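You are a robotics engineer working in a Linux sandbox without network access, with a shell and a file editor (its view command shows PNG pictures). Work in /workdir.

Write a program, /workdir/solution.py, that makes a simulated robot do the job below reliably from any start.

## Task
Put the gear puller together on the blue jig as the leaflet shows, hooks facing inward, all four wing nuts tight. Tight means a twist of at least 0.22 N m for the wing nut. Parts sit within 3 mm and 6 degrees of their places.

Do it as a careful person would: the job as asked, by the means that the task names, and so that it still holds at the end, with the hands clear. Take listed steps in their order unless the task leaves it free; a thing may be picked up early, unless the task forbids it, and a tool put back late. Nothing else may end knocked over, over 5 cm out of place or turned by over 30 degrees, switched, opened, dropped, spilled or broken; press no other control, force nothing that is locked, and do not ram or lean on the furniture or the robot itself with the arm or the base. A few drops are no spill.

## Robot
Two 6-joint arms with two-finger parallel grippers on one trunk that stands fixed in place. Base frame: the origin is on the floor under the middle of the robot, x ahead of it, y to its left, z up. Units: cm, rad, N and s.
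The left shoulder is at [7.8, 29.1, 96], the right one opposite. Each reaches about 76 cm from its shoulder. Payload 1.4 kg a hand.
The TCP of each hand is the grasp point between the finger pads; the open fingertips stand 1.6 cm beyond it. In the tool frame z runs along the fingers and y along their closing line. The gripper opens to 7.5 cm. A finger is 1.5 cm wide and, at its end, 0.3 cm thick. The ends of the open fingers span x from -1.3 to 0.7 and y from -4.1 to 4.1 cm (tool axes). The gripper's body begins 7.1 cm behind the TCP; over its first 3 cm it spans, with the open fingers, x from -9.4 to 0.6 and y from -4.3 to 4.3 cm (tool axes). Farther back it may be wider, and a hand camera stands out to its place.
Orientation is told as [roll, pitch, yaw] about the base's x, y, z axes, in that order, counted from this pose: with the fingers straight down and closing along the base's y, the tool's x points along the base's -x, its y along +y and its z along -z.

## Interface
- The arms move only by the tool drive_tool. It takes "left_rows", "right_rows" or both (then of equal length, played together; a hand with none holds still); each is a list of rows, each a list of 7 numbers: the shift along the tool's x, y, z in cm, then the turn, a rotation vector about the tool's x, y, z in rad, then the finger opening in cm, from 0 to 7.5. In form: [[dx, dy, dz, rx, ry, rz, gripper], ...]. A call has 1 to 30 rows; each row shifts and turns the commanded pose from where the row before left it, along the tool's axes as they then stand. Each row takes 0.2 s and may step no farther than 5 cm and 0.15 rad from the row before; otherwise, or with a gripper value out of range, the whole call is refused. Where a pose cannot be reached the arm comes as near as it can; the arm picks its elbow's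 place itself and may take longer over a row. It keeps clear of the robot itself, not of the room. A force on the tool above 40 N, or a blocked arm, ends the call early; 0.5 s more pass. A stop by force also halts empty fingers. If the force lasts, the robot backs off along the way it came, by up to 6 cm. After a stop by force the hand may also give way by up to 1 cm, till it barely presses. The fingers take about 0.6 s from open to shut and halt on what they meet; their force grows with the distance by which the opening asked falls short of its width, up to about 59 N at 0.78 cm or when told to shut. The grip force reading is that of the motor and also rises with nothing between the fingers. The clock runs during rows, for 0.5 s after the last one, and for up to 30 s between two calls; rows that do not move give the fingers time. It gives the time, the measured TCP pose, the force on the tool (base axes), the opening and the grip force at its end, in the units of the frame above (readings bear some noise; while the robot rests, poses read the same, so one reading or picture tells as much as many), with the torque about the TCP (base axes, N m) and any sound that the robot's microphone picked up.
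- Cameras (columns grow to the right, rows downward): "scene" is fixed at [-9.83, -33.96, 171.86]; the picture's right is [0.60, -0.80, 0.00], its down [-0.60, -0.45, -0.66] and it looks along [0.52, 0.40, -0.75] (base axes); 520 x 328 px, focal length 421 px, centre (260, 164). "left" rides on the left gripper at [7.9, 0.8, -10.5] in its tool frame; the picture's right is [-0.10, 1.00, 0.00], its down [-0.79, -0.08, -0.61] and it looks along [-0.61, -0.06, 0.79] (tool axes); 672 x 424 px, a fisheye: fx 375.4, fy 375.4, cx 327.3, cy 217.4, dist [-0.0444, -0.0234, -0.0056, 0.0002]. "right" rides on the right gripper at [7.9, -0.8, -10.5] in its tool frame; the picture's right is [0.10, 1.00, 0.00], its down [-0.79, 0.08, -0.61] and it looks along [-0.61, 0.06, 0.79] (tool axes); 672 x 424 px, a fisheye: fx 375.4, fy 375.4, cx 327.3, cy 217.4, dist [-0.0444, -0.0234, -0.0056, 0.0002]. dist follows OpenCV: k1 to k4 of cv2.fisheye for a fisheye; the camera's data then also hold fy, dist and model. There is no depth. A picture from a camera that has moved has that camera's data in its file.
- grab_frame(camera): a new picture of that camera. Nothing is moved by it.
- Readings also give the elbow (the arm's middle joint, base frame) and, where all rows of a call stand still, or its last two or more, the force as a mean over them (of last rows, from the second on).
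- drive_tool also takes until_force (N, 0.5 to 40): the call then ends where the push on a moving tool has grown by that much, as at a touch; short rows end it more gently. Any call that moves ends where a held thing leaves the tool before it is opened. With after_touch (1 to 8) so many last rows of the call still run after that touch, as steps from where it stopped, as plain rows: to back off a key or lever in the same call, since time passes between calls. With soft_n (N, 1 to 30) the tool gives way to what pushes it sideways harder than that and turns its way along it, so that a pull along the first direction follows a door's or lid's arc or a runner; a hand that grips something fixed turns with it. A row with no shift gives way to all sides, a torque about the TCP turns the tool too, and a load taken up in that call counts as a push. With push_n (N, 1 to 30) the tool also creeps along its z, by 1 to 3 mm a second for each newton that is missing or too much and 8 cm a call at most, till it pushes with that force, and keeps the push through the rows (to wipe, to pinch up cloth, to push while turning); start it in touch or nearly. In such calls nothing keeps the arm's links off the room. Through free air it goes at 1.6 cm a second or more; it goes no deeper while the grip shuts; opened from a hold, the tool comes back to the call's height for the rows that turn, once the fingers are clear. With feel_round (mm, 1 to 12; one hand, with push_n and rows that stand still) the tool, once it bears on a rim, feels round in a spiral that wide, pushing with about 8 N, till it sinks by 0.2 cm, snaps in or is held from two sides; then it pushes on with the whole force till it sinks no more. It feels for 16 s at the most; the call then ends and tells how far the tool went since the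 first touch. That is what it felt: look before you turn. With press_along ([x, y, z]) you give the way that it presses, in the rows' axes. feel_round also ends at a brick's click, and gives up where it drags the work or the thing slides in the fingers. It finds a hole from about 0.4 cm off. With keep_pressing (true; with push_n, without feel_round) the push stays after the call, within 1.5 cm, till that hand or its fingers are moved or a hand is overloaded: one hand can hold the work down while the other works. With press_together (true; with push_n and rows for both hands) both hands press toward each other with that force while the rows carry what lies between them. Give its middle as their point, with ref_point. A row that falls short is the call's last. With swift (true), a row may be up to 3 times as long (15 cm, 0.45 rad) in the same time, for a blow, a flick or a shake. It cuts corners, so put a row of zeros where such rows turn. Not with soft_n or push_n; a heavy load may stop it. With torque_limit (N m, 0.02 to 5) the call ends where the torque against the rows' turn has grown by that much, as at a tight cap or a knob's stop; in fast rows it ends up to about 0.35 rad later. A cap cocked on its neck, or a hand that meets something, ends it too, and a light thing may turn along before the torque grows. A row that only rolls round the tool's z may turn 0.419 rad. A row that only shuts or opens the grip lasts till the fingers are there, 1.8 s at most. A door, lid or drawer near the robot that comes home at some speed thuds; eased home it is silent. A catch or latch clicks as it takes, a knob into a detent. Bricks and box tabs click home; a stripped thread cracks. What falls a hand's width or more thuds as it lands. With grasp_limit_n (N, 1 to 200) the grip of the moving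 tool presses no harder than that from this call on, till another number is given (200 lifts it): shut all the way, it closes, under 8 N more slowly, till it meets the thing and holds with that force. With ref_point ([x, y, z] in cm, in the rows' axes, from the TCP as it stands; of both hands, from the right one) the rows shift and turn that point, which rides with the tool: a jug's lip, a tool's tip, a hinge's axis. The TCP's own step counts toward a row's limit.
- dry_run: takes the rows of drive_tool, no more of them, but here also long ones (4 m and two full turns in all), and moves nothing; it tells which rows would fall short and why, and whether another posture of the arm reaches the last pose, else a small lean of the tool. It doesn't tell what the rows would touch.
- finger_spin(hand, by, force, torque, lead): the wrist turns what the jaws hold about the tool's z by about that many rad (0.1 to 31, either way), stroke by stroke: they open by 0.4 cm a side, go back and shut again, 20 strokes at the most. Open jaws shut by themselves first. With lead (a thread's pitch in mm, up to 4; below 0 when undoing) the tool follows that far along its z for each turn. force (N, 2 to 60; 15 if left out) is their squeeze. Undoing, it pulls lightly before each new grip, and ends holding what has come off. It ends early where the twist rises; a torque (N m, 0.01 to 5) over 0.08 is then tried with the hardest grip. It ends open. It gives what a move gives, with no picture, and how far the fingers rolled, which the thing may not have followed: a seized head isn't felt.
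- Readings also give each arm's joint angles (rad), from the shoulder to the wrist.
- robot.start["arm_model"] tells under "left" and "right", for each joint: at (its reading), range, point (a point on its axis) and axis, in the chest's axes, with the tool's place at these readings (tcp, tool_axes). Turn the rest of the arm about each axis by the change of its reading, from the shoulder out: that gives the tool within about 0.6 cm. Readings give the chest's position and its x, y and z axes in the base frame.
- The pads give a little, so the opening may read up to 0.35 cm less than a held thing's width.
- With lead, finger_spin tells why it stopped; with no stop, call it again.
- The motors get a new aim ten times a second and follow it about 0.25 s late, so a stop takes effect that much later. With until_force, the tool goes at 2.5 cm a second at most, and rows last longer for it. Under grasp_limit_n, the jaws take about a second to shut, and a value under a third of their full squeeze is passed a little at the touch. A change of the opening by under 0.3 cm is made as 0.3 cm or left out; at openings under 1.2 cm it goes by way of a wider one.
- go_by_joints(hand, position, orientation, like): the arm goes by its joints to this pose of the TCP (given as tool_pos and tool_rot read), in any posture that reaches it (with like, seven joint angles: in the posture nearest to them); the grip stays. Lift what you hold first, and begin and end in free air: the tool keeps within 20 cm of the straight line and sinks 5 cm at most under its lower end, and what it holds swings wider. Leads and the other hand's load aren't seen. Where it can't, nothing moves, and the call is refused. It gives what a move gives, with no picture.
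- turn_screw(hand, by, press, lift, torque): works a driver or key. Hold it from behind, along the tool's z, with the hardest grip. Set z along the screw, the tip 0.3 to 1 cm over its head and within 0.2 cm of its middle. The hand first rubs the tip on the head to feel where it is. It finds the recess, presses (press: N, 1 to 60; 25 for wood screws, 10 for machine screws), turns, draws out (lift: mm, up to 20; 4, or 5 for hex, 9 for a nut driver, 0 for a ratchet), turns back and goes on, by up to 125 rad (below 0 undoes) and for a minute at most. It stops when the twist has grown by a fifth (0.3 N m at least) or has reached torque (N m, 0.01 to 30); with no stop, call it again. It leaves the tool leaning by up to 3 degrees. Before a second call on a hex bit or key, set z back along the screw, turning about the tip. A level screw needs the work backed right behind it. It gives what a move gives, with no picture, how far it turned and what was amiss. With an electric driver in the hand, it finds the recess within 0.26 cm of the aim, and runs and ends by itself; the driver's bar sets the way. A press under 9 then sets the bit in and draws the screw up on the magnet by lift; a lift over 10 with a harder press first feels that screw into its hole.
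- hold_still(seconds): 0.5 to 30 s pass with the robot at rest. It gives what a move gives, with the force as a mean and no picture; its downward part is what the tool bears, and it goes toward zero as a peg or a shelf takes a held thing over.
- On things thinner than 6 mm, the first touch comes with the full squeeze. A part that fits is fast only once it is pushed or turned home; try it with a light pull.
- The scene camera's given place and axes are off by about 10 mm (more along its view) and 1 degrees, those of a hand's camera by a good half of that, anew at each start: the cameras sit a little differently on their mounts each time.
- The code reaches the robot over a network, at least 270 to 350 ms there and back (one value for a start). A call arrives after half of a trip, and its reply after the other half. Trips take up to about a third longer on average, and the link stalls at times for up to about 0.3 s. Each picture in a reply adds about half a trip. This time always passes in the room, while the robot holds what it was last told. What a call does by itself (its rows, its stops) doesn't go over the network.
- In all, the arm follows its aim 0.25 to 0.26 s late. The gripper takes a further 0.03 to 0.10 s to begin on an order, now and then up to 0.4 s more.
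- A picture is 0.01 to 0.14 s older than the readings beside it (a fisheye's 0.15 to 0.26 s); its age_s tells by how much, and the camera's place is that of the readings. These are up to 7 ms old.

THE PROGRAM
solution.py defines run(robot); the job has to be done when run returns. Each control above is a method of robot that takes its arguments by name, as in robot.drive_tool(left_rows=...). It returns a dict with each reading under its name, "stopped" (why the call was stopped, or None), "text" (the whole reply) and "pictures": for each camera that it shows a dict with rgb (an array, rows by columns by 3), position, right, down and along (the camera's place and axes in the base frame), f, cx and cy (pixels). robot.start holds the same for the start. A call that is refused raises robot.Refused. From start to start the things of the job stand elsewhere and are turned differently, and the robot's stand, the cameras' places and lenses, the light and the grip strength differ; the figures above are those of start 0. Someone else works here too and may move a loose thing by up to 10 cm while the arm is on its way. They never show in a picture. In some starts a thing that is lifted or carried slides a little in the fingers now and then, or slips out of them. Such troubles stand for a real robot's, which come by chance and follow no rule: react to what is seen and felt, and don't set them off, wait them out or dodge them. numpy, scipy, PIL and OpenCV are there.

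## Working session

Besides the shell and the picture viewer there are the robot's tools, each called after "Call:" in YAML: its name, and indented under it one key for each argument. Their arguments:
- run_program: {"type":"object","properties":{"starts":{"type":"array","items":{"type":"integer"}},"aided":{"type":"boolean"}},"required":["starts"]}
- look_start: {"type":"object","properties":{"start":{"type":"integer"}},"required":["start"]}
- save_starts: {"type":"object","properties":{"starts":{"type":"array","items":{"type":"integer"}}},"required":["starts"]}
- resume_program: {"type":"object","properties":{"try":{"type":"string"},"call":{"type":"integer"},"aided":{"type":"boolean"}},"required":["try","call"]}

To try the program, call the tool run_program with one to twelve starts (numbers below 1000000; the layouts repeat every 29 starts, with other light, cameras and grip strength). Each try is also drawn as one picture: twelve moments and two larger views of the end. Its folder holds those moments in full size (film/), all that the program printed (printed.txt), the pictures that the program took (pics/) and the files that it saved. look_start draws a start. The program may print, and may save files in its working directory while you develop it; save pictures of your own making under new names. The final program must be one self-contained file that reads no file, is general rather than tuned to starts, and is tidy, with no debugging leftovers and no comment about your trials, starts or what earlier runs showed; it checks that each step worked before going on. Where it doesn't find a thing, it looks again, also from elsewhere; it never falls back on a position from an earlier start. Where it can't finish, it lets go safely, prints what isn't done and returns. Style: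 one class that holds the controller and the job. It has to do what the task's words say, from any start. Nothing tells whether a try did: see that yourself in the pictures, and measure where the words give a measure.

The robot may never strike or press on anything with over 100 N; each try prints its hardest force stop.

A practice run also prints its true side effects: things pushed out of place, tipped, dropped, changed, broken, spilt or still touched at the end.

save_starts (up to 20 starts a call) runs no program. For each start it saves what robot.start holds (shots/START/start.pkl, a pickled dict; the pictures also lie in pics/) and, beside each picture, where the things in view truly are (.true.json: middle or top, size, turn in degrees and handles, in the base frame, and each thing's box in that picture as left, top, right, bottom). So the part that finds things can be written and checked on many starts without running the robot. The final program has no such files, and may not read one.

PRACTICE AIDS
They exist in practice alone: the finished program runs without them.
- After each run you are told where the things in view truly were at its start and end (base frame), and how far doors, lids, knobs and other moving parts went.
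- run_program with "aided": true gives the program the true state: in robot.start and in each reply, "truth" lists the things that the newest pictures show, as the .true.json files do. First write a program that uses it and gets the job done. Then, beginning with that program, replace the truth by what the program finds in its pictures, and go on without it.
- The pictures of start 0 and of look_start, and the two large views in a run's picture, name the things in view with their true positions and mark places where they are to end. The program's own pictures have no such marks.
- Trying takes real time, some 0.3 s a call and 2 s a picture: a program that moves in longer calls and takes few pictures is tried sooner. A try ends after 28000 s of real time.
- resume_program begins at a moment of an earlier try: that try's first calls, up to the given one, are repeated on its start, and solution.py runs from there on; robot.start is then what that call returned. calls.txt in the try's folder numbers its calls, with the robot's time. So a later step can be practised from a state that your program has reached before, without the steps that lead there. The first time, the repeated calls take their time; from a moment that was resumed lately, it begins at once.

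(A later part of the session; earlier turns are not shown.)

```bash
cd /workdir && cat src/d_ctl.py src/c_arm.py
```

```text
class Failed(Exception):
    """A step of the job can't be done."""


class Assembler:
    """The controller and the job."""

    def __init__(self, robot):
        self.robot, self.now = robot, robot.start
        self.arms = [make_arm(name, robot.start) for name in ('left', 'right')]
        self.jig = Item(kind='jig', shape=jig_shape(), pose=None)
        self.seats = seats()
        self.fixtures, self.parts, self.sightings, self.active = [self.jig], [], [], None
        self.stand = [(level(0, 0, TABLE - 10), np.array([200, 200, 10])), (level(0, 0, 81.5), np.array([15.5, 42.5, 1.7]))]
        self.stand += [(level(*arm.foot[:2], 90), np.array([4.5, 4.5, 8])) for arm in self.arms]
        self.boxes, self.leaflet, self.top, self.heights = self.stand, None, None, None
        self.landmark, self.setbacks, self.chance = self.jig.shape, [], np.random.default_rng(0)

    # ------------------------------------------------------------ moving

    def joints(self, arm):
        """The joint readings, made finer with the reading of the tool's place."""
        coarse = np.array(self.now[arm.name + '_joint angles'])[JOINTS]
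        slope = jacobian(arm, coarse)[:3]
        off = self.now[arm.name + '_tool_pos'] - forward(arm, coarse, False)[0][:3, 3]
        return coarse + slope.T @ np.linalg.solve(slope @ slope.T + 1200 * np.eye(3), off)

    def stance(self, arm):
        """The joint readings less the play in the gears."""
        joints = self.joints(arm)
        return joints - PLAY * np.clip((arm.aim - joints) / (0.8 * FRICTION - 1.6 * PLAY), -1, 1)

    def tool(self, arm):
        return tool_at(arm, self.stance(arm))

    def opening(self, arm):
        return self.now[arm.name + '_opening']

    def anchor(self, arm, aim=None):
        """Makes the commanded pose known, by commanding an aim or else the present joints outright."""
        arm.aim = self.joints(arm) if aim is None else aim
        pose = forward(arm, arm.aim, False)[0]
        angles = Rotation.from_matrix(pose[:3, :3] @ DOWN).as_euler('xyz')
        with suppress(self.robot.Refused):
            self.now = self.robot.go_by_joints(hand=arm.name, position=pose[:3, 3].tolist(), orientation=angles.tolist(),
                                               like=np.insert(arm.aim, 2, 0).tolist())

    def rows(self, arm, aims, grips, pace):
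        """Rows that lead through joint aims, split where a step is too long, and the aim after each."""
        rows, passed = [], []
        aim, pose = arm.aim, forward(arm, arm.aim, False)[0]
        for goal, grip in zip(aims, grips):
            count = 1
            while True:
                stops = [aim + (goal - aim) * k / count for k in range(1, count + 1)]
                poses = [pose] + [forward(arm, stop, False)[0] for stop in stops]
                steps = np.array([gap(a, b) for a, b in zip(poses, poses[1:])])
                size = max(np.linalg.norm(steps[:, :3], axis=1).max() / pace, np.linalg.norm(steps[:, 3:], axis=1).max() / 0.147)
                if size <= 1:
                    break
                count = max(count + 1, int(count * size))
            rows += [[*step.tolist(), float(grip)] for step in steps]
            passed += stops
            aim, pose = goal, poses[-1]
        return rows, passed

    def drive(self, arm, aims, grips=None, pace=4.9, **options):
        """Plays joint aims, a row or more for each.  Returns False where a limit on the torque ended it."""
        aims = np.clip(aims, arm.limits[:, 0] + 0.01, arm.limits[:, 1] - 0.01)
        rows, passed = self.rows(arm, aims, np.broadcast_to(arm.grip if grips is None else grips, len(aims)), pace)
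        for first in range(0, len(rows), 30):
            self.now = self.robot.drive_tool(**{arm.name + '_rows': rows[first:first + 30]}, **options)
            arm.aim, arm.grip = passed[first:first + 30][-1], rows[first:first + 30][-1][6]
            stopped = self.now['stopped'] or any('out of reach' in key for key in self.now)
            if stopped:
                self.anchor(arm)
            if arm.held is not None and abs(self.opening(arm) - arm.held.width) > 0.35:
                raise Failed(f'a {arm.held.kind} slipped')
            if stopped and 'torque_limit' in options:
                return False
            if stopped:
                raise Failed('the arm was stopped')
        return True

    def slack(self, arm, joints):
        """The aim that leaves the joints where they are, in the middle of their friction."""
        if arm.held is None:
            return joints + arm.sag
        middle = carry(tool_at(arm, joints) @ arm.held.grip, KINDS[arm.held.kind].middle)
        return joints + arm.sag + jacobian(arm, joints, middle)[2] * 0.0981 * KINDS[arm.held.kind].mass / STIFFNESS

    def friction(self, arm, joints):
        """By how much each joint trails its aim: the shoulder the more, the farther the arm reaches."""
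        tool, points, _ = forward(arm, joints)
        return arm.friction + np.eye(6)[1] * 5e-4 * (np.hypot(*((points[3] + tool[:3, 3]) / 2 - points[1])[:2]) - 40)

    def go(self, arm, stops, learn=True, **options):
        """Pulls the joints through stances against their friction, and learns how far they trail."""
        stops, start = np.array(stops), self.stance(arm)
        ways = np.clip(np.diff(stops, axis=0, prepend=[start]) / 0.0015, -1, 1)
        aims = [self.slack(arm, stop) + self.friction(arm, stop) * way for stop, way in zip(stops, ways)]
        self.drive(arm, aims + aims[-1:], **options)
        stance = self.stance(arm)
        if learn and np.abs(stops[-1] - stance).max() < 0.025:
            moved = (np.abs(ways[-1]) > 0.99) & ((stance - start) * ways[-1] > 0.004)
            miss = np.clip(stops[-1] - stance, -0.012, 0.012) * moved
            arm.sag = np.clip(arm.sag + (0, 0.2, 0.2, 0.15, 0.1, 0.05) * miss, -0.016, 0.012)
            arm.friction = np.clip(arm.friction + 0.08 * miss * ways[-1], 0.6 * FRICTION, 1.5 * FRICTION)

    def line(self, arm, *goals, pace=1.5, **options):
        """Moves the tool straight from pose to pose."""
        stops = []
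        for start, goal in zip([self.tool(arm), *goals], goals):
            way = gap(start, goal)
            count = int(max(np.linalg.norm(way[:3]) / pace, np.linalg.norm(way[3:]) / 0.14)) + 1
            stops += [solve(arm, start @ nudge(way * (k + 1) / count), 0.02) for k in range(count)]
        if stops[-1] is None:
            raise Failed('a pose is out of reach')
        self.go(arm, [stop for stop in stops if stop is not None], **options)

    def lift(self, arm, height, **options):
        """Raises the tool straight up, as far as the arm can."""
        tool = self.tool(arm)
        goals = (frame(Z * rise) @ tool for rise in np.linspace(0, height, int(height / 1.4) + 2)[1:])
        if goals := list(takewhile(lambda goal: solve(arm, goal, 0.02) is not None, goals)):
            self.line(arm, *goals, **options)

    def reach(self, arm, goal, sideways, upward, turned=0.03, tries=3, point=Z):
        """Closes in on a tool pose with the fewest, finest joints.  Gives the miss of a point on the tool, in tolerances."""
        within = np.array([sideways, sideways, upward, turned, turned, turned])
        for attempt in range(tries + 1):
            stance = self.stance(arm)
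            tool = tool_at(arm, stance)
            miss = np.r_[carry(goal, point) - carry(tool, point), rotvec(goal[:3, :3] @ tool[:3, :3].T)] / within
            if np.abs(miss).max() < 1 or attempt == tries:
                return np.abs(miss).max()
            slope = jacobian(arm, stance, carry(tool, point)) / within[:, None]
            noise = np.sum((slope * SCATTER) ** 2, 0)
            options = []
            for used in np.array(list(product((0, 1), repeat=6)))[1:]:
                step = np.linalg.solve((slope * used).T @ (slope * used) + 30 * np.eye(6), (slope * used).T @ miss)
                options.append((np.sum((slope @ step - miss) ** 2) + noise @ used, step))
            self.go(arm, [stance + min(options, key=lambda option: option[0])[1]])

    def set_grip(self, arm, opening, force=200):
        self.drive(arm, [self.slack(arm, self.stance(arm))] * 3, [arm.grip, opening, opening], grasp_limit_n=force)

    # ------------------------------------------------------------ keeping clear

    def surroundings(self, without=()):
        """The points of all things that stand about."""
        held = [arm.held for arm in self.arms]
        return np.vstack([np.zeros(3)] + [carry(thing.pose, thing.shape.cloud) for thing in self.fixtures + self.parts
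                                          if thing.pose is not None and thing not in without and thing not in held])

    def box_gap(self, points, radii=0):
        """How far sets of points are from the big surfaces."""
        gaps = []
        for pose, half in self.boxes:
            over = np.abs(carry(inverse(pose), points)) - half
            gaps.append((np.linalg.norm(np.maximum(over, 0), axis=-1) + np.minimum(over.max(-1), 0) - radii).min(-1))
        return np.min(gaps, 0)

    def clearance(self, tool, cloud, width, opening):
        """How far the hand is from everything else."""
        points = hand_points(tool, opening)
        near = cloud[(cloud[:, 2] > np.min(points[:, 2] - HAND[:, 3]) - 3) & (np.abs(cloud[:, :2] - tool[:2, 3]).max(1) < 17)]
        return hand_gap(carry(inverse(tool), near), width, opening).min(initial=min(self.box_gap(points, HAND[:, 3]), 3))

    def headroom(self, arm, joints, cloud, tree, opening):
        """How far the hand and its load are from everything else."""
        tool = tool_at(arm, joints)
        room = min(self.clearance(tool, cloud, min(opening, arm.grip), max(opening, self.opening(arm))), body_gap(arm, joints[None])[0])
        if arm.held is not None:
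            load = carry(tool @ arm.held.grip, thin(arm.held.shape.cloud, 1.0))
            room = min(room, tree.query(load, distance_upper_bound=3)[0].min(), self.box_gap(load))
        return room

    def travel(self, arm, goal, opening=None):
        """Goes to joints by the simplest way that keeps clear of everything."""
        if goal is None:
            raise Failed('a pose is out of reach')
        if self.active is not arm:
            self.park(self.active)
            self.anchor(arm)
            self.active = arm
        opening = arm.grip if opening is None else opening
        start, cloud = self.stance(arm), self.surroundings()
        tree, up = cKDTree(cloud), np.array([0, -0.12, 0, 0, 0, 0])
        ends = [min(self.headroom(arm, joints, cloud, tree, opening) - 0.1, 2.5) for joints in (start, goal)]
        tucked = [np.array([joints[0], 0.25, 1.6, 1.15, 1.57, joints[5]]) for joints in (start, goal)]
        best = None
        for via in ([], [start + up], [goal + up], [start + up, goal + up], [start + up, tucked[0], goal + up],
                    [start + up, tucked[1], goal + up], [start + up, *tucked, goal + up], [*tucked]):
            stops, path = [start, *via, goal], []
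            for a, b in zip(stops, stops[1:]):
                count = int(np.abs(b - a) @ (50, 50, 30, 20, 20, 12) / 3) + 1
                path += [a + (b - a) * (k + 1) / count for k in range(count)]
            run = np.cumsum(np.linalg.norm(np.diff([tool_at(arm, q)[:3, 3] for q in [start, *path]], axis=0), axis=1))
            wanted = np.minimum(np.minimum(ends[0] + 0.25 * run, ends[1] + 0.25 * (run[-1] - run)), 2.5)
            lack = max(need - self.headroom(arm, q, cloud, tree, opening) for q, need in zip(path, wanted))
            if best is None or lack < best[0] - 0.2:
                best = lack, stops[1:]
            if lack <= 0:
                break
        stops = []
        for before, stop in zip([start, *best[1]], best[1]):
            stops += [before + (stop - before) * 0.03, stop - (stop - before) * 0.08, stop]
        self.go(arm, stops, grips=opening)

    def hover(self, arm, poses, opening=None):
        """Goes to the first of some tool poses that is well in reach, or else just in reach, ready for fine work."""
        found = (solve(arm, pose, margin) for margin, pose in product((0.12, 0.02), poses))
        self.travel(arm, next((joints for joints in found if joints is not None), None), opening)
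        self.anchor(arm, arm.aim)

    def park(self, arm):
        if arm is not None:
            self.travel(arm, PARKED)

    # ------------------------------------------------------------ seeing

    def camera(self, arm, joints):
        return tool_at(arm, joints) @ arm.mount @ nudge(arm.error[6:12])

    def look(self, arm):
        picture = self.robot.grab_frame(camera=arm.name)['pictures'][arm.name]
        return self.view_of(arm, picture, self.stance(arm), self.opening(arm))

    def view_of(self, arm, picture, joints, opening):
        """A hand camera's picture, with the hand and its load masked out."""
        view = make_view(picture, self.camera(arm, joints))
        view.arm, view.joints, view.opening, view.tool = arm, joints, opening, tool_at(arm, joints)
        view.whole = view.usable.copy()
        blocks = [np.array(list(product((0.6, -4), (-5.6, 5.6), (-6.5, -9))))]
        for side in (1, -1):
            corners = finger_corners(opening, side)
            blocks += [corners[k:k + 2].reshape(-1, 3) for k in range(len(corners) - 1)]
        for block in blocks:
            paint(view.usable, view, carry(view.tool, block), 0, 3)
        if arm.white is None:
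            black = np.median(colours(view)[cv2.erode(view.whole - view.usable, disc(14)) > 0], axis=0) + 2
            arm.white = black.mean() / black
        view.white = arm.white
        return view


# ---------------------------------------------------------------- the arms

JOINTS = [0, 1, 3, 4, 5, 6]
HOME = np.array([0, 0, 1, 1, 1, 0]) * np.pi / 2
PARKED = np.array([-0.8, 0.0, 1.7, 1.25, 1.57, 0])
TAUT = 0.46                                             # the elbow's reading under which a stretched arm no longer follows
FRICTION = np.array([8, 30, 20, 21, 22, 17]) * 1e-3     # by how much a link trails its aim
PLAY = np.array([2.7, 1.6, 0.6, 1.4, 2.7, 1.2]) * 1e-3  # by how much a link trails its motor
SCATTER = np.array([2.5, 5, 7, 4, 3.5, 3]) * 1e-3       # how uncertain a joint's small step is
PLINTH = np.array([(0, 0, 82.9), (17.4, 44, 3.6)])      # the middle and the half sizes of the room kept round the robot's plate
HULL = np.vstack([finger_corners(4, 1).reshape(-1, 3), finger_corners(4, -1).reshape(-1, 3),
                  list(product((0, -4.4, -8.6), (-5.6, 5.6), (-4.8, -8))), list(product((7.6, 9), (-1.2, 1.2), (-11.2, -12.6)))])
STIFFNESS = np.array([80, 80, 80, 10, 10, 10.0])        # N m per rad
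DOUBT = np.r_[[0.04] * 6, [0.5] * 3, [0.01] * 3, [0.2] * 3, [0.01] * 3]   # joint zeros, camera mount, arm's foot


def picture_pose(picture):
    u, _, v = np.linalg.svd(np.array([picture['right'], picture['down'], picture['along']]).T)
    return frame(picture['position'], u @ v)


def tool_frame(place, angles):
    return frame(place, Rotation.from_euler('xyz', angles).as_matrix() @ DOWN)


def adjoint(pose):
    """Carries a small shift and turn from a frame's own axes into those that it is given in."""
    axes = pose[:3, :3]
    return np.block([[axes, np.cross(pose[:3, 3], axes.T).T], [np.zeros((3, 3)), axes]])


def make_arm(name, start):
    """An arm's links as they stand with the upper arm up and the fingers down."""
    model = start['arm_model'][name]
    chest = np.round(start['chest position'], 1)
    pose, points, axes = np.eye(4), [], []
    for joint, home in zip(JOINTS, HOME):
        point, axis = np.array(model['point'][joint]) + chest, unit(np.array(model['axis'][joint]))
        points.append(carry(pose, point))
        axes.append(pose[:3, :3] @ axis)
        pose = pose @ frame(point) @ frame(axes=turn(axis * (home - model['at'][joint]))) @ frame(-point)
    points, tcp = np.array(points), carry(pose, np.array(model['tcp']) + chest)
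    wrist = np.array([points[3, 0], points[0, 1], points[4, 2]])
    steps = np.diff([points[0], points[1], points[2], points[3], wrist, tcp], axis=0) * (1, 0, 1)
    tool = tool_frame(start[name + '_tool_pos'], start[name + '_tool_rot'])
    return Item(name=name, foot=points[0], steps=steps, signs=np.round(np.sum(axes * np.array([Z, Y, Y, Y, X, Z]), 1)),
                limits=np.array(model['range'])[JOINTS], mount=inverse(tool) @ picture_pose(start['pictures'][name]),
                error=np.zeros(18), aim=None, grip=7.5, sag=np.array([0, -4, -5, 0, 0, 0]) * 1e-3, friction=FRICTION.copy(), held=None,
                white=None)


def forward(arm, joints, true=True):
    """The tool's pose at joint readings, truly or as the robot reckons it; with the joints' places and axes."""
    pose = frame(arm.foot) @ nudge(arm.error[12:] * true)
    angles = (joints + arm.error[:6] * true - HOME) * arm.signs
    points, axes = [], []
    for axis, angle, sign, step in zip((Z, Y, Y, Y, X, Z), angles, arm.signs, [*arm.steps[:4], np.zeros(3), arm.steps[4]]):
        points.append(pose[:3, 3])
        axes.append(pose[:3, :3] @ axis * sign)
        spin = turn(axis * angle)
        pose = pose @ frame(spin @ step, spin)
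    return pose @ frame(axes=DOWN), np.array(points), np.array(axes)


def tool_at(arm, joints):
    return forward(arm, joints)[0]


def jacobian(arm, joints, point=None):
    """How a point on the tool moves and the tool turns with each joint, in the base's axes."""
    pose, points, axes = forward(arm, joints)
    return np.vstack([np.cross(axes, (pose[:3, 3] if point is None else point) - points).T, axes.T])


def reckoned(arm, joints):
    """The tool's poses, as the robot reckons them, at many joint readings."""
    angles = (joints - HOME) * arm.signs
    pitches = np.cumsum(angles[:, :4] * (0, 1, 1, 1), 1)
    reach = np.exp(1j * pitches) @ (arm.steps[:4, 2] + 1j * arm.steps[:4, 0])
    axes = (Rotation.from_euler('ZYX', np.c_[angles[:, 0], pitches[:, 3], angles[:, 4]]) * Rotation.from_rotvec(angles[:, 5:] * Z)).as_matrix()
    poses = np.tile(np.eye(4), (len(joints), 1, 1))
    poses[:, :3, :3] = axes @ DOWN
    poses[:, :3, 3] = arm.foot + np.c_[reach.imag * np.cos(angles[:, 0]), reach.imag * np.sin(angles[:, 0]), reach.real] + axes @ arm.steps[4]
    return poses


def body_gap(arm, joints):
    """How far the hand stays outside the room that the robot keeps round its own plate and the arm's foot."""
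    points = carry(reckoned(arm, joints), HULL)
    plate = np.max(np.abs(points - PLINTH[0]) - PLINTH[1], -1)
    foot = np.maximum(np.linalg.norm((points - arm.foot)[..., :2], axis=-1) - 7, points[..., 2] - 101)
    return np.minimum(plate, foot).min(-1)


def postures(arm, poses, margin):
    """The joint readings that put the tool truly at each of many poses; not a number where one is out of reach."""
    local = inverse(frame(arm.foot) @ nudge(arm.error[12:])) @ poses
    axes = local[..., :3, :3] * np.diag(DOWN)
    wrist = local[..., :3, 3] - axes @ arm.steps[4]
    yaw = np.arctan2(wrist[..., 1], wrist[..., 0])
    flat = (axes[..., 0, :] + 1j * axes[..., 1, :]) * np.exp(-1j * yaw)[..., None]
    pitch = np.arctan2(flat[..., 2].real, axes[..., 2, 2])
    lean, roll = -np.arcsin(np.clip(flat[..., 2].imag, -1, 1)), np.arctan2(flat[..., 0].imag, flat[..., 1].imag)
    base, upper, lower, hand = arm.steps[:4, 2] + 1j * arm.steps[:4, 0]
    reach = wrist[..., 2] + 1j * np.hypot(wrist[..., 0], wrist[..., 1]) - hand * np.exp(1j * pitch) - base
    bend = np.arccos(np.clip((abs(reach) ** 2 - abs(upper) ** 2 - abs(lower) ** 2) / (2 * abs(upper * lower)), -1, 1))
    shoulder = np.angle(reach) - np.angle(abs(upper) + abs(lower) * np.exp(1j * bend)) - np.angle(upper)
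    elbow = bend - np.angle(lower) + np.angle(upper)
    joints = np.stack([yaw, shoulder, elbow, pitch - shoulder - elbow, lean, roll], -1) * arm.signs + HOME - arm.error[:6]
    within = np.all((joints > arm.limits[:, 0] + margin) & (joints < arm.limits[:, 1] - margin), -1) & (joints[..., 2] > TAUT + margin)
    return np.where(within[..., None], joints, np.nan)


def solve(arm, pose, margin=0.07):
    joints = postures(arm, pose, margin)
    return None if np.isnan(joints[0]) or pose[0, 3] < 38 and body_gap(arm, joints[None])[0] < 12 * margin - 0.7 else joints


def hand_pose(place, yaw, tilt=0.0, lean=0.0):
    """A tool pose: tilt swings the fingers forward about their closing line, lean swings them to the left."""
    return frame(place, turn(Z * yaw) @ turn(X * lean) @ turn(-Y * tilt) @ DOWN)
```

```bash
cd /workdir && cat src/b_shapes.py && cat dev/plansim.py && cat dev/hooks.py dev/full.py
```

```text
# ---------------------------------------------------------------- the things of the job

TABLE, BOARD, PLATE = 74.0, 74.9, 75.0
PITCH = 0.15
OVER_WINGS = 3.1        # by how much the fingers rise to pass over a nut's wings
TIGHT = 0.3             # the twist, in N m, from which a nut counts as tight with a margin
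NOTCH = np.pi / 12      # the step in which a nut's turns are planned
DETOUR = 3.0            # what it costs to put a part down on the way, in the units that plans are weighed in
JIG_SIZE, BOARD_SIZE = (21.17, 28.95), (31, 24)
POCKETS = [(7.8, 0.12), (4.0, 6.0), (-4.0, 6.0), (-7.8, 0.12)]
ALONG_Y = frame(axes=turn(-X * np.pi / 2))
UPRIGHT = frame(axes=turn(X * np.pi / 2))
STANDING = np.eye(3)
FLIP = frame(axes=turn(Y * np.pi))


def bulk(part):
    """A prism that only hides things."""
    part.edges = part.edges[:0]
    return part


def jig_shape():
    """The jig, from the middle of its plate's top: y runs from the hooks' end to the yoke's."""
    parts = [prism(rounded(*JIG_SIZE, 0.8), -0.9, 0, step=0.6)]
    for x, y in POCKETS:
        parts += [prism(ring(1.405, x, y), 0, 1.17, [hexagon(1.74, x, y)], step=0.25), bulk(prism(ring(1.2, x, y), 0, 0.55))]
    for side in (1, -1):
        parts.append(prism(rounded(3.98, 1.6, 0, 8 * side, -10), 0, 1.76, step=0.3))
        for k in (1, -1):
            parts.append(prism(ring(0.29, 8 * side + 1.4 * k, -10, 10), 1.76, 2.53))
            parts.append(prism(ring(0.41, 9.39 * side, 13.3 * k, 12), 0, 0.1, foot=False))
    parts.append(bulk(prism(rounded(8.6, 1.6, 0, 0, -12.6), -0.1, 0)))
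    return solid(*parts, *[prism(rounded(1.99, 1.19, 0, 0, y), 0, 1.65, step=0.3) for y in (10, -4)])


def board_shape(strips, height):
    return solid(prism(rounded(*BOARD_SIZE), -0.9, 0, step=0.6),
                 *[prism(rounded(length, width, 0, x, y), 0, height, step=0.3) for length, width, x, y in strips])


BOARDS = {'rack': board_shape([(0.88, 22, x, 0) for x in (7.2, 11.6, -6.2)], 0.78),
          'board': board_shape([(1.7, 1.7, 4, 4.5), (1.7, 1.7, 12.8, 4.4), (1.7, 1.7, 8.4, -5.5)], 1.3)}
SLOTS = [(kind, level(x, y, 0.78)) for kind, x in (('link', 9.4), ('washer', -6.2)) for y in (8.7, 2.9, -2.9, -8.7)]


def bolt_shape():
    return solid(prism(hexagon(1.69), 0, 0.6, step=0.15), prism(ring(0.5, corners=20), 0.6, 2.62, step=0.15),
                 prism(ring(0.5, corners=20), 2.62, 3.97, foot=False, step=0.15))


def nut_shape():
    wing = np.array([(0.95, 0.05), (2.12, 1.3), (2.15, 1.88), (1.9, 2.16), (1.52, 2.09), (0.77, 1.04)])
    return solid(prism(ring(0.94), 0, 1.0, [ring(0.53, corners=20)], step=0.15),
                 *[prism(wing * (side, 1), -0.175, 0.175, pose=UPRIGHT, step=0.15) for side in (1, -1)])


def jaw_shape():
    """A jaw from the middle of its hole: the shank runs along -y and the hook points along -x."""
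    edge = [(-2.5, -12.9), (-2.56, -12.55), (-1.05, -12.45), (-0.71, -11.9), (-0.7, -3.15), (-1.3, 0.05), (-0.32, 3.47),
            (-0.08, 3.8), (0.22, 3.9), (0.63, 3.83), (0.97, 3.48), (1.29, 0.05), (1.06, -3.1), (1.05, -12.4), (0.63, -13.29),
            (-0.25, -13.59)]
    return solid(prism(np.array(edge), -0.58, 0.58, [ring(0.545)], step=0.25))


def yoke_shape():
    """The yoke from between its holes: the spindle's tip points along -y."""
    angles = np.linspace(-1.42, 1.42, 12)
    ear = np.vstack([(1.5, -1.58), np.c_[4 + 1.195 * np.cos(angles), 1.195 * np.sin(angles)], (1.5, 1.58)])
    return solid(*[prism(ear * (side, 1), -0.55, 0.55, [ring(0.535, 4 * side)]) for side in (1, -1)],
                 prism(ring(1.695), -1.82, 1.82, pose=ALONG_Y, taper=0.875),
                 prism(ring(0.655, corners=16), -11.95, 5.25, pose=ALONG_Y, step=0.3),
                 prism(ring(0.0655, corners=16), -12.85, -11.95, pose=ALONG_Y, taper=10),
                 prism(hexagon(1.61), 5.25, 6.95, pose=ALONG_Y))


def spins(count):
    return [level(0, 0, 0, 2 * np.pi * k / count) for k in range(count)]


def pinches(centres, yaws, width, leans=(0,)):
    """Places to grip: a frame whose y is the closing line, the width there and how ill it suits."""
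    return [Item(pose=level(*centre, np.radians(yaw)) @ frame(axes=turn(X * np.radians(lean))), width=width, cost=cost + abs(lean) / 8)
            for *centre, cost in centres for yaw in yaws for lean in leans]


# Of each kind of part: its shape, the ways that it rests, how far it may lean at rest, from what lean it falls upright,
# the turns that leave it alike, its mass in kg, its centre of mass, and where it is gripped and how far the fingers reach below that.
KINDS = {
    'bolt': Item(shape=bolt_shape(), count=4, rests=[STANDING, turn(Y * 1.69)], sway=0.1, topple=0.37, alike=spins(6),
                 mass=0.033, middle=(0, 0, 1.6), depths=(0.95, 0.48),
                 pinches=pinches([(0, 0, 2.5, 0), (0, 0, 3.2, 0.5)], range(0, 360, 15), 1.0) + pinches([(0, 0, 2, -8)], (90, 270), 4.1, (83, -83))),
    'link': Item(shape=solid(prism(rounded(9.4, 2.4, 1.2), 0, 0.5, [ring(0.53, 3.5), ring(0.53, -3.5)])),
                 count=4, rests=[STANDING], sway=0.08, topple=0, alike=spins(2), mass=0.08, middle=(0, 0, 0.25), depths=(0.45, 0.21),
                 pinches=pinches([(0, 0, 0.25, 0), (0.7, 0, 0.25, 0.6), (-0.7, 0, 0.25, 0.6)], (0, 180), 2.4)),
    'washer': Item(shape=solid(prism(ring(1.1), 0, 0.22, [ring(0.56)], step=0.15)),
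                   count=4, rests=[STANDING], sway=0.1, topple=0, alike=spins(24), mass=0.005, middle=(0, 0, 0.1), depths=(0.5, 0.28, 0.08),
                   pinches=pinches([(0, 0, 0.11, 0)], range(0, 360, 15), 2.2)),
    'nut': Item(shape=nut_shape(), count=4, rests=[STANDING, turn(X * 2.13)], sway=0.2, topple=0.77, alike=spins(2),
                mass=0.03, middle=(0, 0, 0.75), depths=(0.5, 0.3),
                pinches=pinches([(0, 0, 0.65, 0)], (0, 180), 1.88) + pinches([(0, 0, 0.65, 0.5)], (20, 160, 200, 340), 1.88)
                + pinches([(0, 0, 0.65, 1.5)], (40, 140, 220, 320), 1.88) + pinches([(0, 0, 1.6, 2.5)], (90, 270), 4.28)
                + pinches([(1.7, 0, 1.7, 8), (-1.7, 0, 1.7, 8)], (0, 180), 0.35)),
    'jaw': Item(shape=jaw_shape(), count=2, rests=[STANDING, FLIP[:3, :3]], sway=0.1, topple=0, alike=spins(1),
                mass=0.28, middle=(0, -4.8, 0), depths=(0.46, 0.28, 0.15),
                pinches=pinches([(0.17, y, 0, 0.4 * abs(y + 4.6)) for y in (-4.6, -3.7, -5.6, -6.6, -7.6)], (90, 270), 1.75)
                + pinches([(0, 0.05, 0, 9)], (90, 270), 2.59) + pinches([(0.16, 2, 0, 12)], (84, 264), 1.95)
                + pinches([(0.17, -4.6, 0, 7)], (90, 270), 1.94, (11, -11)) + pinches([(-1.85, -12.85, 0, 15)], (-6.6, 173.4), 0.85)),
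    'yoke': Item(shape=yoke_shape(), count=1, rests=[STANDING], sway=0.3, topple=0, alike=[np.eye(4), FLIP],
                 mass=0.5, middle=(0, -1.2, 0), depths=(0.95, 0.55, 0.3),
                 pinches=pinches([(0, -3.5, 0, 0), (0, -4.5, 0, 1.5), (0, 3.3, 0, 3)], (90, 270), 1.31, range(-40, 41, 8))),
}


def seats():
    """The leaflet's steps in order, far side first: what goes where on the jig, and how far above that it first touches."""
    bars = [(np.add(one, other) / 2, np.arctan2(*np.subtract(one, other)[::-1])) for one, other in (POCKETS[:2], POCKETS[2:])]
    steps = [('bolt', level(x, y, 0.56), 0.61) for x, y in POCKETS]
    steps += [('link', level(*middle, 1.19, yaw), 3.35) for middle, yaw in bars]
    steps += [('yoke', level(0, POCKETS[1][1], 2.3), 2.8)]
    steps += [('jaw', level(*POCKETS[0], 2.31), 2.8), ('jaw', level(*POCKETS[3], 2.31) @ FLIP, 2.8)]
    steps += [('link', level(*middle, 2.9, yaw), 1.65) for middle, yaw in bars]
    steps += [('washer', level(x, y, 3.4), 1.15) for x, y in POCKETS]
    steps += [('nut', level(x, y, 3.62), 0.92) for x, y in POCKETS]
    return [Item(kind=kind, pose=pose, drop=drop, part=None, tight=False) for kind, pose, drop in steps]


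# ---------------------------------------------------------------- the hand

TIP, FRONT = 1.55, 0.58
FINGER = np.array([(-6.4, -10.5, 2.55), (-4.5, -9.7, 2.15), (-3.0, -5.0, 1.65), (-1.0, -2.45, 0.98), (TIP, -0.48, 0.33)])  # z, back, thickness
LENS = np.array([7.9, 0, -10.5])
DOWN = np.diag([-1.0, 1.0, -1.0])


def hand_gap(points, width, opening):
    """How far points, in the tool's axes, lie from the hand while its fingers move between two openings."""
    x, y, z = points[..., 0], np.abs(points[..., 1]), points[..., 2]
    back, thick = np.interp(z, FINGER[:, 0], FINGER[:, 1]), np.interp(z, FINGER[:, 0], FINGER[:, 2])
    slant = np.where((z < -3) & (z > -4.5), 0.3, 0.7)
    fingers = reduce(np.maximum, [x - FRONT, (back - x) * slant, width / 2 - y, (y - opening / 2 - thick) * 0.95, z - TIP, -7 - z])
    body = reduce(np.maximum, [x - 1.0, -10.6 - x, y - np.maximum(5.2, opening / 2 + 2.6), z + 6.3, -11 - z])
    return np.minimum(np.minimum(fingers, body), np.linalg.norm(points - LENS, axis=-1) - 2.3)


def finger_corners(opening, side):
    """The four corners of each cross-section of a finger."""
    return np.array([[(x, side * (opening / 2 + y), z) for x in (FRONT, back) for y in (0, thick)] for z, back, thick in FINGER])


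# Points on the hand and wrist: place, the radius to keep clear round it, and how it moves with the opening.
HAND = np.array([(*corner, 0.3 * (corner[2] < 0), side / 2) for side in (1, -1) for corner in finger_corners(0, side).reshape(-1, 3)]
                + [(*corner, 0.3, 0) for corner in product((1.0, -4.8, -10.6), (-5.2, 0, 5.2), (-6.3, -10.5))]
                + [(*LENS, 2.6, 0), (4, 0, -12, 1.8, 0)] + [(-4.4, 0, z, 4.8, 0) for z in (-13, -17, -21)])


def hand_points(tools, opening):
    return carry(tools, HAND[:, :3] + np.multiply.outer(opening, HAND[:, 4])[..., None] * Y)


@cache
def grips_of(kind):
    """All ways to hold a kind of part: the tool's poses in the part's axes, the widths and the costs."""
    kind, found = KINDS[kind], []
    cloud, zs = thin(kind.shape.cloud, 0.25), np.linspace(-2, TIP, 143)
    pad = np.vstack([np.c_[np.interp(zs, FINGER[:, 0], FINGER[:, 1]), 0 * zs, zs], np.c_[0 * zs + FRONT, 0 * zs, zs],
                     np.linspace((FINGER[-1, 1], 0, TIP), (FRONT, 0, TIP), 40)])
    for rest, pinch, tilt, (rank, depth) in product(kind.rests, kind.pinches, np.radians(range(-45, 56, 5)), enumerate(kind.depths)):
        line, axes = pinch.pose[:3, 1], turn(-Y * tilt) @ DOWN
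        if abs(rest[2] @ line) > (0.15 if kind.topple else 0.7):
            continue
        along = unit(np.cross(line, rest[2]))
        points = pad @ axes.T
        level_there = points[:, 2].min() + depth
        chord = points[points[:, 2] < level_there, 0]
        tool = frame(pinch.pose[:3, 3], np.c_[along, line, np.cross(along, line)]) @ frame((-(chord.min() + chord.max()) / 2, 0, -level_there), axes)
        if hand_gap(carry(inverse(tool), cloud), pinch.width + 0.35, pinch.width + 0.35).min() > -0.02:
            found.append((tool, pinch.width, pinch.cost + 0.8 * rank))
    tools, widths, costs = map(np.array, zip(*found))
    return Item(tools=tools, widths=widths, costs=costs)


def over_ground(kind, axes):
    """Which grips keep the hand above the level ground that a part, turned so, rests on."""
    grips = grips_of(kind)
    tools = frame(-Z * (KINDS[kind].shape.cloud @ axes[2]).min(), axes) @ grips.tools
    return ((hand_points(tools, grips.widths + 1)[..., 2] - HAND[:, 3]).min(1) > 0) & (tools[:, 2, 2] < -0.55)


FINGER_SHAPE = solid(
    prism(np.vstack([FINGER[:, [2, 0]] + (0.04, 0.03), (-0.04, TIP + 0.03), (-0.04, -6.4)]), -0.5, FRONT + 0.04,
          pose=frame(axes=np.array([Y, Z, X]).T)),
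    prism(np.vstack([FINGER[:, [1, 0]], (FRONT, TIP), (FRONT, -6.4)]), -0.35, 0.06, pose=UPRIGHT))


def middle_of(part):
    return carry(part.pose, KINDS[part.kind].middle)


def fingers_in(view):
    return [(FINGER_SHAPE, view.tool @ frame(Y * side * view.opening / 2, np.diag([1, side, 1]))) for side in (1, -1)]


def likeness(kind, pose, other):
    """By how far two poses of a part differ, but for turns that leave it alike."""
    points = KINDS[kind].shape.cloud[::25]
    return min(np.linalg.norm(carry(pose @ alike, points) - carry(other, points), axis=1).max() for alike in KINDS[kind].alike)
exec(open('/workdir/dev/data.py').read())
import os
FULL=os.environ.get('FULL')
def sim(s):
    j=job(s); t=time.time(); out=[]
    pass
    for seat in j.seats:
        for n in range(7):
            try: m=j.next_move(seat)
            except Failed as e:
                out.append(f'FAIL[{seat.kind}{seat.pose[0,3]:.0f}]')
                for p in j.parts:
                    if j.suits(p,seat):
                        g=grips_of(p.kind); T=p.pose@g.tools; st=np.array([j.strain(a,T) for a in j.arms]); hc=j.hold_costs(p,[p.pose],2,1.2)
                        out.append(f"<{p.pose[:3,3].round(1)} up{p.pose[2,2]:.2f} yaw{np.degrees(heading(p.pose)):.0f} reach{np.isfinite(st).sum(1)} ok{np.isfinite(hc).sum((0,2))} seat{np.isfinite(j.seat_goals(p,seat)[1]).sum((0,2))}>")
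                p=next((p for p in j.parts if j.suits(p,seat)),None)
                if p: p.seat=seat; p.pose=j.jig.pose@seat.pose
                seat.part=p or 1; break
            T=m.pose@m.tool; p=m.part
            tag=f"{p.kind[0]}{'' if m.seat else '~'}{m.arm.name[0].upper()}{np.degrees(np.arcsin(-T[2,0])):.0f}"+(f"/{np.degrees(np.arcsin(T[2,1])):.0f}" if abs(T[2,1])>.1 else '')+('H' if m.width==.7 else 'T' if m.width>4 else '')+('^' if p.pose[2,2]<.5 and p.kind!='jaw' else '')+(f"({m.cost:.0f})" if m.cost>5 else '')
            out.append(tag); p.pose=m.pose
            if KINDS[p.kind].topple and p.pose[2,2]>.5: p.pose=level(*p.pose[:2,3],j.heights[cell_of(p.pose[:3,3])],heading(p.pose)) if not m.seat else p.pose
            if m.seat: p.seat=seat; seat.part=p; break
        else: out.append('LOOP')
    print(s,j.jig.pose[:2,3].round(0),f'{time.time()-t:.0f}s',' '.join(o for o in out if FULL or '(' in o or '<' in o or 'FAIL' in o or '~' in o),flush=True)
if __name__=='__main__':
    t=time.time(); print({k:len(grips_of(k).costs) for k in KINDS},time.time()-t)
    for s in sys.argv[1:]: sim(int(s))


import pickle, time
cv2.setNumThreads(1)
np.set_printoptions(precision=2, suppress=True, linewidth=200)
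T_START=time.time(); LIMIT=60
class Spy:
    def __init__(s, robot):
        s.r=robot; s.start=robot.start; s.Refused=robot.Refused; s.log=[]; s.n=0; s.job=None; s.last=robot.start
    def __getattr__(s, name):
        f=getattr(s.r,name)
        def call(**k):
            if time.time()-T_START>LIMIT*60: raise TimeoutError('dev limit')
            r=f(**k); s.n+=1; s.last=r
            if r.get('stopped') or any('out of reach' in key for key in r): say('!!',s.n,name,r.get('stopped'),[r[t] for t in r if 'out of reach' in t])
            snd=[l for l in r['text'].split('\n') if 'sound' in l or 'hear' in l or 'micro' in l]
            if snd: say('!! sound',s.n,snd)
            return r
        return call
import builtins,sys,traceback
def say(*a):
    with open('log.txt','a') as f: builtins.print(*a,file=f)
def fmt(x):
    if isinstance(x,np.ndarray) and x.shape==(6,): return '[%5.1f %5.1f %5.1f |%5.1f %5.1f %5.1f]'%(*x[:3]*10,*np.degrees(x[3:]))
    if isinstance(x,np.ndarray) and x.shape==(3,): return '[%5.1f %5.1f %5.1f]'%(*x*10,)
    if isinstance(x,float): return '%.2f'%x
    return str(x)
class Dev(Assembler):
    def note(s,*a):
        say(s.robot.n,*map(fmt,a))
        if s.log and s.log[-1]['kind']=='pic' and 'tag' not in s.log[-1]: s.log[-1]['tag']=a[0]
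    def __init__(s, robot):
        spy=Spy(robot); super().__init__(spy); s.log=[]; s.t0=time.time()
    def look(s, arm, *a, **k):
        v=super().look(arm,*a,**k); r=s.robot.last; pic=dict(r['pictures'][arm.name])
        pic['rgb']=cv2.imencode('.jpg',pic['rgb'],[cv2.IMWRITE_JPEG_QUALITY,97,cv2.IMWRITE_JPEG_SAMPLING_FACTOR,cv2.IMWRITE_JPEG_SAMPLING_FACTOR_444])[1]
        v.n=s.robot.n
        s.log.append(dict(kind='pic',n=s.robot.n,h=arm.name,pic=pic,truth=r.get('truth'),t=s.now['time_s'],q=v.joints,aim=arm.aim.copy(),op=v.opening,pose=v.pose.copy(),error=arm.error.copy(),
            white=arm.white,jig=s.jig.pose,parts=[(p.kind,p.pose,p.grip if p is arm.held else None,p.seat is not None) for p in s.parts]))
        return v
    def drive(s, arm, aims, *a, **k):
        q0=s.joints(arm); ok=super().drive(arm,aims,*a,**k)
        s.log.append(dict(kind='move',n=s.robot.n,h=arm.name,q0=q0,aim=arm.aim.copy(),q=s.joints(arm),t=s.now['time_s'],F=s.now[arm.name+'_ft_force'],M=s.now[arm.name+'_moment'],op=s.opening(arm),ff=s.now[arm.name+'_finger_force']))
        return ok
    def save(s):
        st={k:v for k,v in s.robot.start.items()}
        pickle.dump(dict(start=st,log=s.log),open('log.pkl','wb'))
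LIMIT=85
class Full(Dev):
    def fill(s,seat):
        k=s.seats.index(seat); dump(s,f's{k}'); s.save(); say('######## seat',k,seat.kind,'t',s.now['time_s'],'cpu',round(time.process_time()),'real',round((time.time()-T_START)/60,1))
        super().fill(seat)
    def get_ready(s):
        super().get_ready()
        for p in s.parts: say('part',p.kind,p.pose[:3,3].round(1),'up',fmt(float(p.pose[2,2])),'merit',fmt(p.merit))
def run(robot):
    j=Full(robot)
    try: j.work(); say('END',j.now['time_s'],'cpu',time.process_time(),'real',round((time.time()-T_START)/60,1))
    except Exception: say(traceback.format_exc()); print('crashed')
    finally: j.save()
```

```bash
cd /workdir && cat dev/moves.py; cat dev/pic.py; for s in 66 67 82 68 83; do echo "=========== $s"; grep -n '!!' runs/034_start$s/log.txt | cut -c1-220; done
```

```text
exec(open('/workdir/dev/lib.py').read())
d=loadrun(sys.argv[1]); a,b=map(int,sys.argv[2:4]); A={n:make_arm(n,pickle.load(open('/workdir/shots/0/start.pkl','rb'))) for n in ('left','right')}
for e in d['log']:
    if e['kind']=='pic': A[e['h']].error=e['error']
    if e['kind']=='move' and a<=e['n']<=b:
        T=tool_at(A[e['h']],e['q'])
        print(e['n'],e['h'][0],'p',T[:3,3].round(2),'q',e['q'].round(2),'dq',np.round((e['q']-e['q0'])*1e3).astype(int),'lag',np.round((e['aim']-e['q'])*1e3).astype(int),'F',e['F'],e['op'])
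"""pic.py RUN call[,call..] [w] [scale] [overlay] : crops round the fingertips"""
exec(open('/workdir/dev/lib.py').read())
import os
w=int(sys.argv[2]) if len(sys.argv)>2 else 160; sc=int(sys.argv[3]) if len(sys.argv)>3 else 3; ov=len(sys.argv)>4
ims=[];tags=[];D={}
for spec in sys.argv[1].split(','):
    if ':' in spec: run,spec=spec.split(':')
    if run not in D: D[run]=loadrun(run)
    e=min(D[run]['pics'],key=lambda e:abs(e['n']-int(spec))); v=viewof(e)
    v.raw=(255*(v.raw/255)**0.7).astype(np.uint8)
    A=make_arm(e['h'],pickle.load(open('/workdir/shots/0/start.pkl','rb'))); A.error=e['error']; T=tool_at(A,e['q'])
    th=[(KINDS[k].shape,p if g is None else T@g) for k,p,g,s in e['parts']]
    im=draw(v,(th if sys.argv[4]=='all' else [(KINDS[t.kind].shape,e['jig']@t.pose) for t in seats() if t.kind in sys.argv[4].split(',')]) if ov else [],th if ov and sys.argv[4]=='all' else [],sc)
    x=int(np.clip(int(os.environ.get("CX",335))-w/2,0,672-w)); h=min(424,w*4//5); y=int(np.clip(int(os.environ.get('CY',215))-h/2,0,424-h))
    ims.append(cv2.rotate(im[y*sc:(y+h)*sc,x*sc:(x+w)*sc],cv2.ROTATE_180)); tags.append(f"{run} #{e['n']} {e.get('tag','')}")
mont(ims,'/workdir/tmp/a.png',max(1,1400//(w*sc)),1,tags)
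=========== 66
271:383 !! trouble a link is not on its seat
296:!! 424 drive_tool stopped in row 8 (left hand): the arm was blocked; the commanded pose is now the measured one []
297:425 !! trouble the arm was stopped
310:475 !! trouble a jaw was missed
327:519 !! trouble a jaw was missed
453:739 !! trouble a washer would not go into its place
543:854 !! trouble a washer is not on its seat
586:!! 923 drive_tool stopped in row 2 (left hand): the held thing left the tool; the commanded pose is now the measured one []
587:924 !! trouble a washer slipped
616:!! 971 drive_tool stopped in row 4 (left hand): the held thing left the tool; the commanded pose is now the measured one []
617:972 !! trouble a washer slipped
652:999 !! trouble no way was found to bring a washer to its place
715:1071 !! trouble no way was found to bring a washer to its place
786:1115 !! trouble no way was found to bring a washer to its place
=========== 67
86:!! 112 drive_tool stopped in row 8 (right hand): the arm was blocked; the commanded pose is now the measured one []
87:113 !! trouble the arm was stopped
196:!! 311 drive_tool stopped in row 8 (right hand): the arm was blocked; the commanded pose is now the measured one []
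197:312 !! trouble the arm was stopped
198:!! 313 drive_tool stopped in row 10 (right hand): the arm was blocked; the commanded pose is now the measured one []
199:!! 315 drive_tool stopped in row 6 (right hand): the arm was blocked; the commanded pose is now the measured one []
237:404 !! trouble a jaw is not on its seat
519:!! 847 drive_tool stopped in row 14 (right hand): the torque grew by the amount asked; the commanded pose is now the measured one []
676:!! 1049 drive_tool stopped in row 9 (left hand): the torque grew by the amount asked; the commanded pose is now the measured one []
747:1165 !! trouble the fingers did not get round a nut
768:1207 !! trouble the fingers did not get round a nut
=========== 82
105:212 !! trouble a bolt is not on its seat
365:673 !! trouble a nut is not on its bolt
410:744 !! trouble the fingers did not get round a nut
419:760 !! trouble the fingers did not get round a nut
531:!! 913 drive_tool stopped in row 10 (left hand): the torque grew by the amount asked; the commanded pose is now the measured one []
566:965 !! trouble a nut is not on its bolt
581:990 !! trouble the fingers did not get round a nut
614:1042 !! trouble the fingers did not get round a nut
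675:1132 !! trouble a nut is not on its bolt
676:!! 1134 drive_tool stopped in row 21 (left hand): the arm was blocked; the commanded pose is now the measured one []
685:!! 1146 drive_tool stopped in row 3 (left hand): the torque grew by the amount asked; the commanded pose is now the measured one []
=========== 68
486:!! 776 drive_tool stopped in row 17 (right hand): the torque grew by the amount asked; the commanded pose is now the measured one []
496:!! 793 drive_tool stopped in row 2 (right hand): the force on the tool passed its limit at 40 N (the readings are from after the stop); the commanded pose is now the measured one []
497:794 !! trouble the arm was stopped
651:!! 1030 drive_tool stopped in row 5 (right hand): the torque grew by the amount asked; the commanded pose is now the measured one []
751:!! 1176 drive_tool stopped in row 10 (right hand): the held thing left the tool; the commanded pose is now the measured one []
752:1177 !! trouble a nut slipped
828:!! 1279 drive_tool stopped in row 28 (right hand): the torque grew by the amount asked; the commanded pose is now the measured one []
=========== 83
506:756 !! trouble the fingers did not get round a nut
570:!! 849 drive_tool stopped in row 10 (right hand): the torque grew by the amount asked; the commanded pose is now the measured one []
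730:!! 1061 drive_tool stopped in row 10 (right hand): the torque grew by the amount asked; the commanded pose is now the measured one []
```

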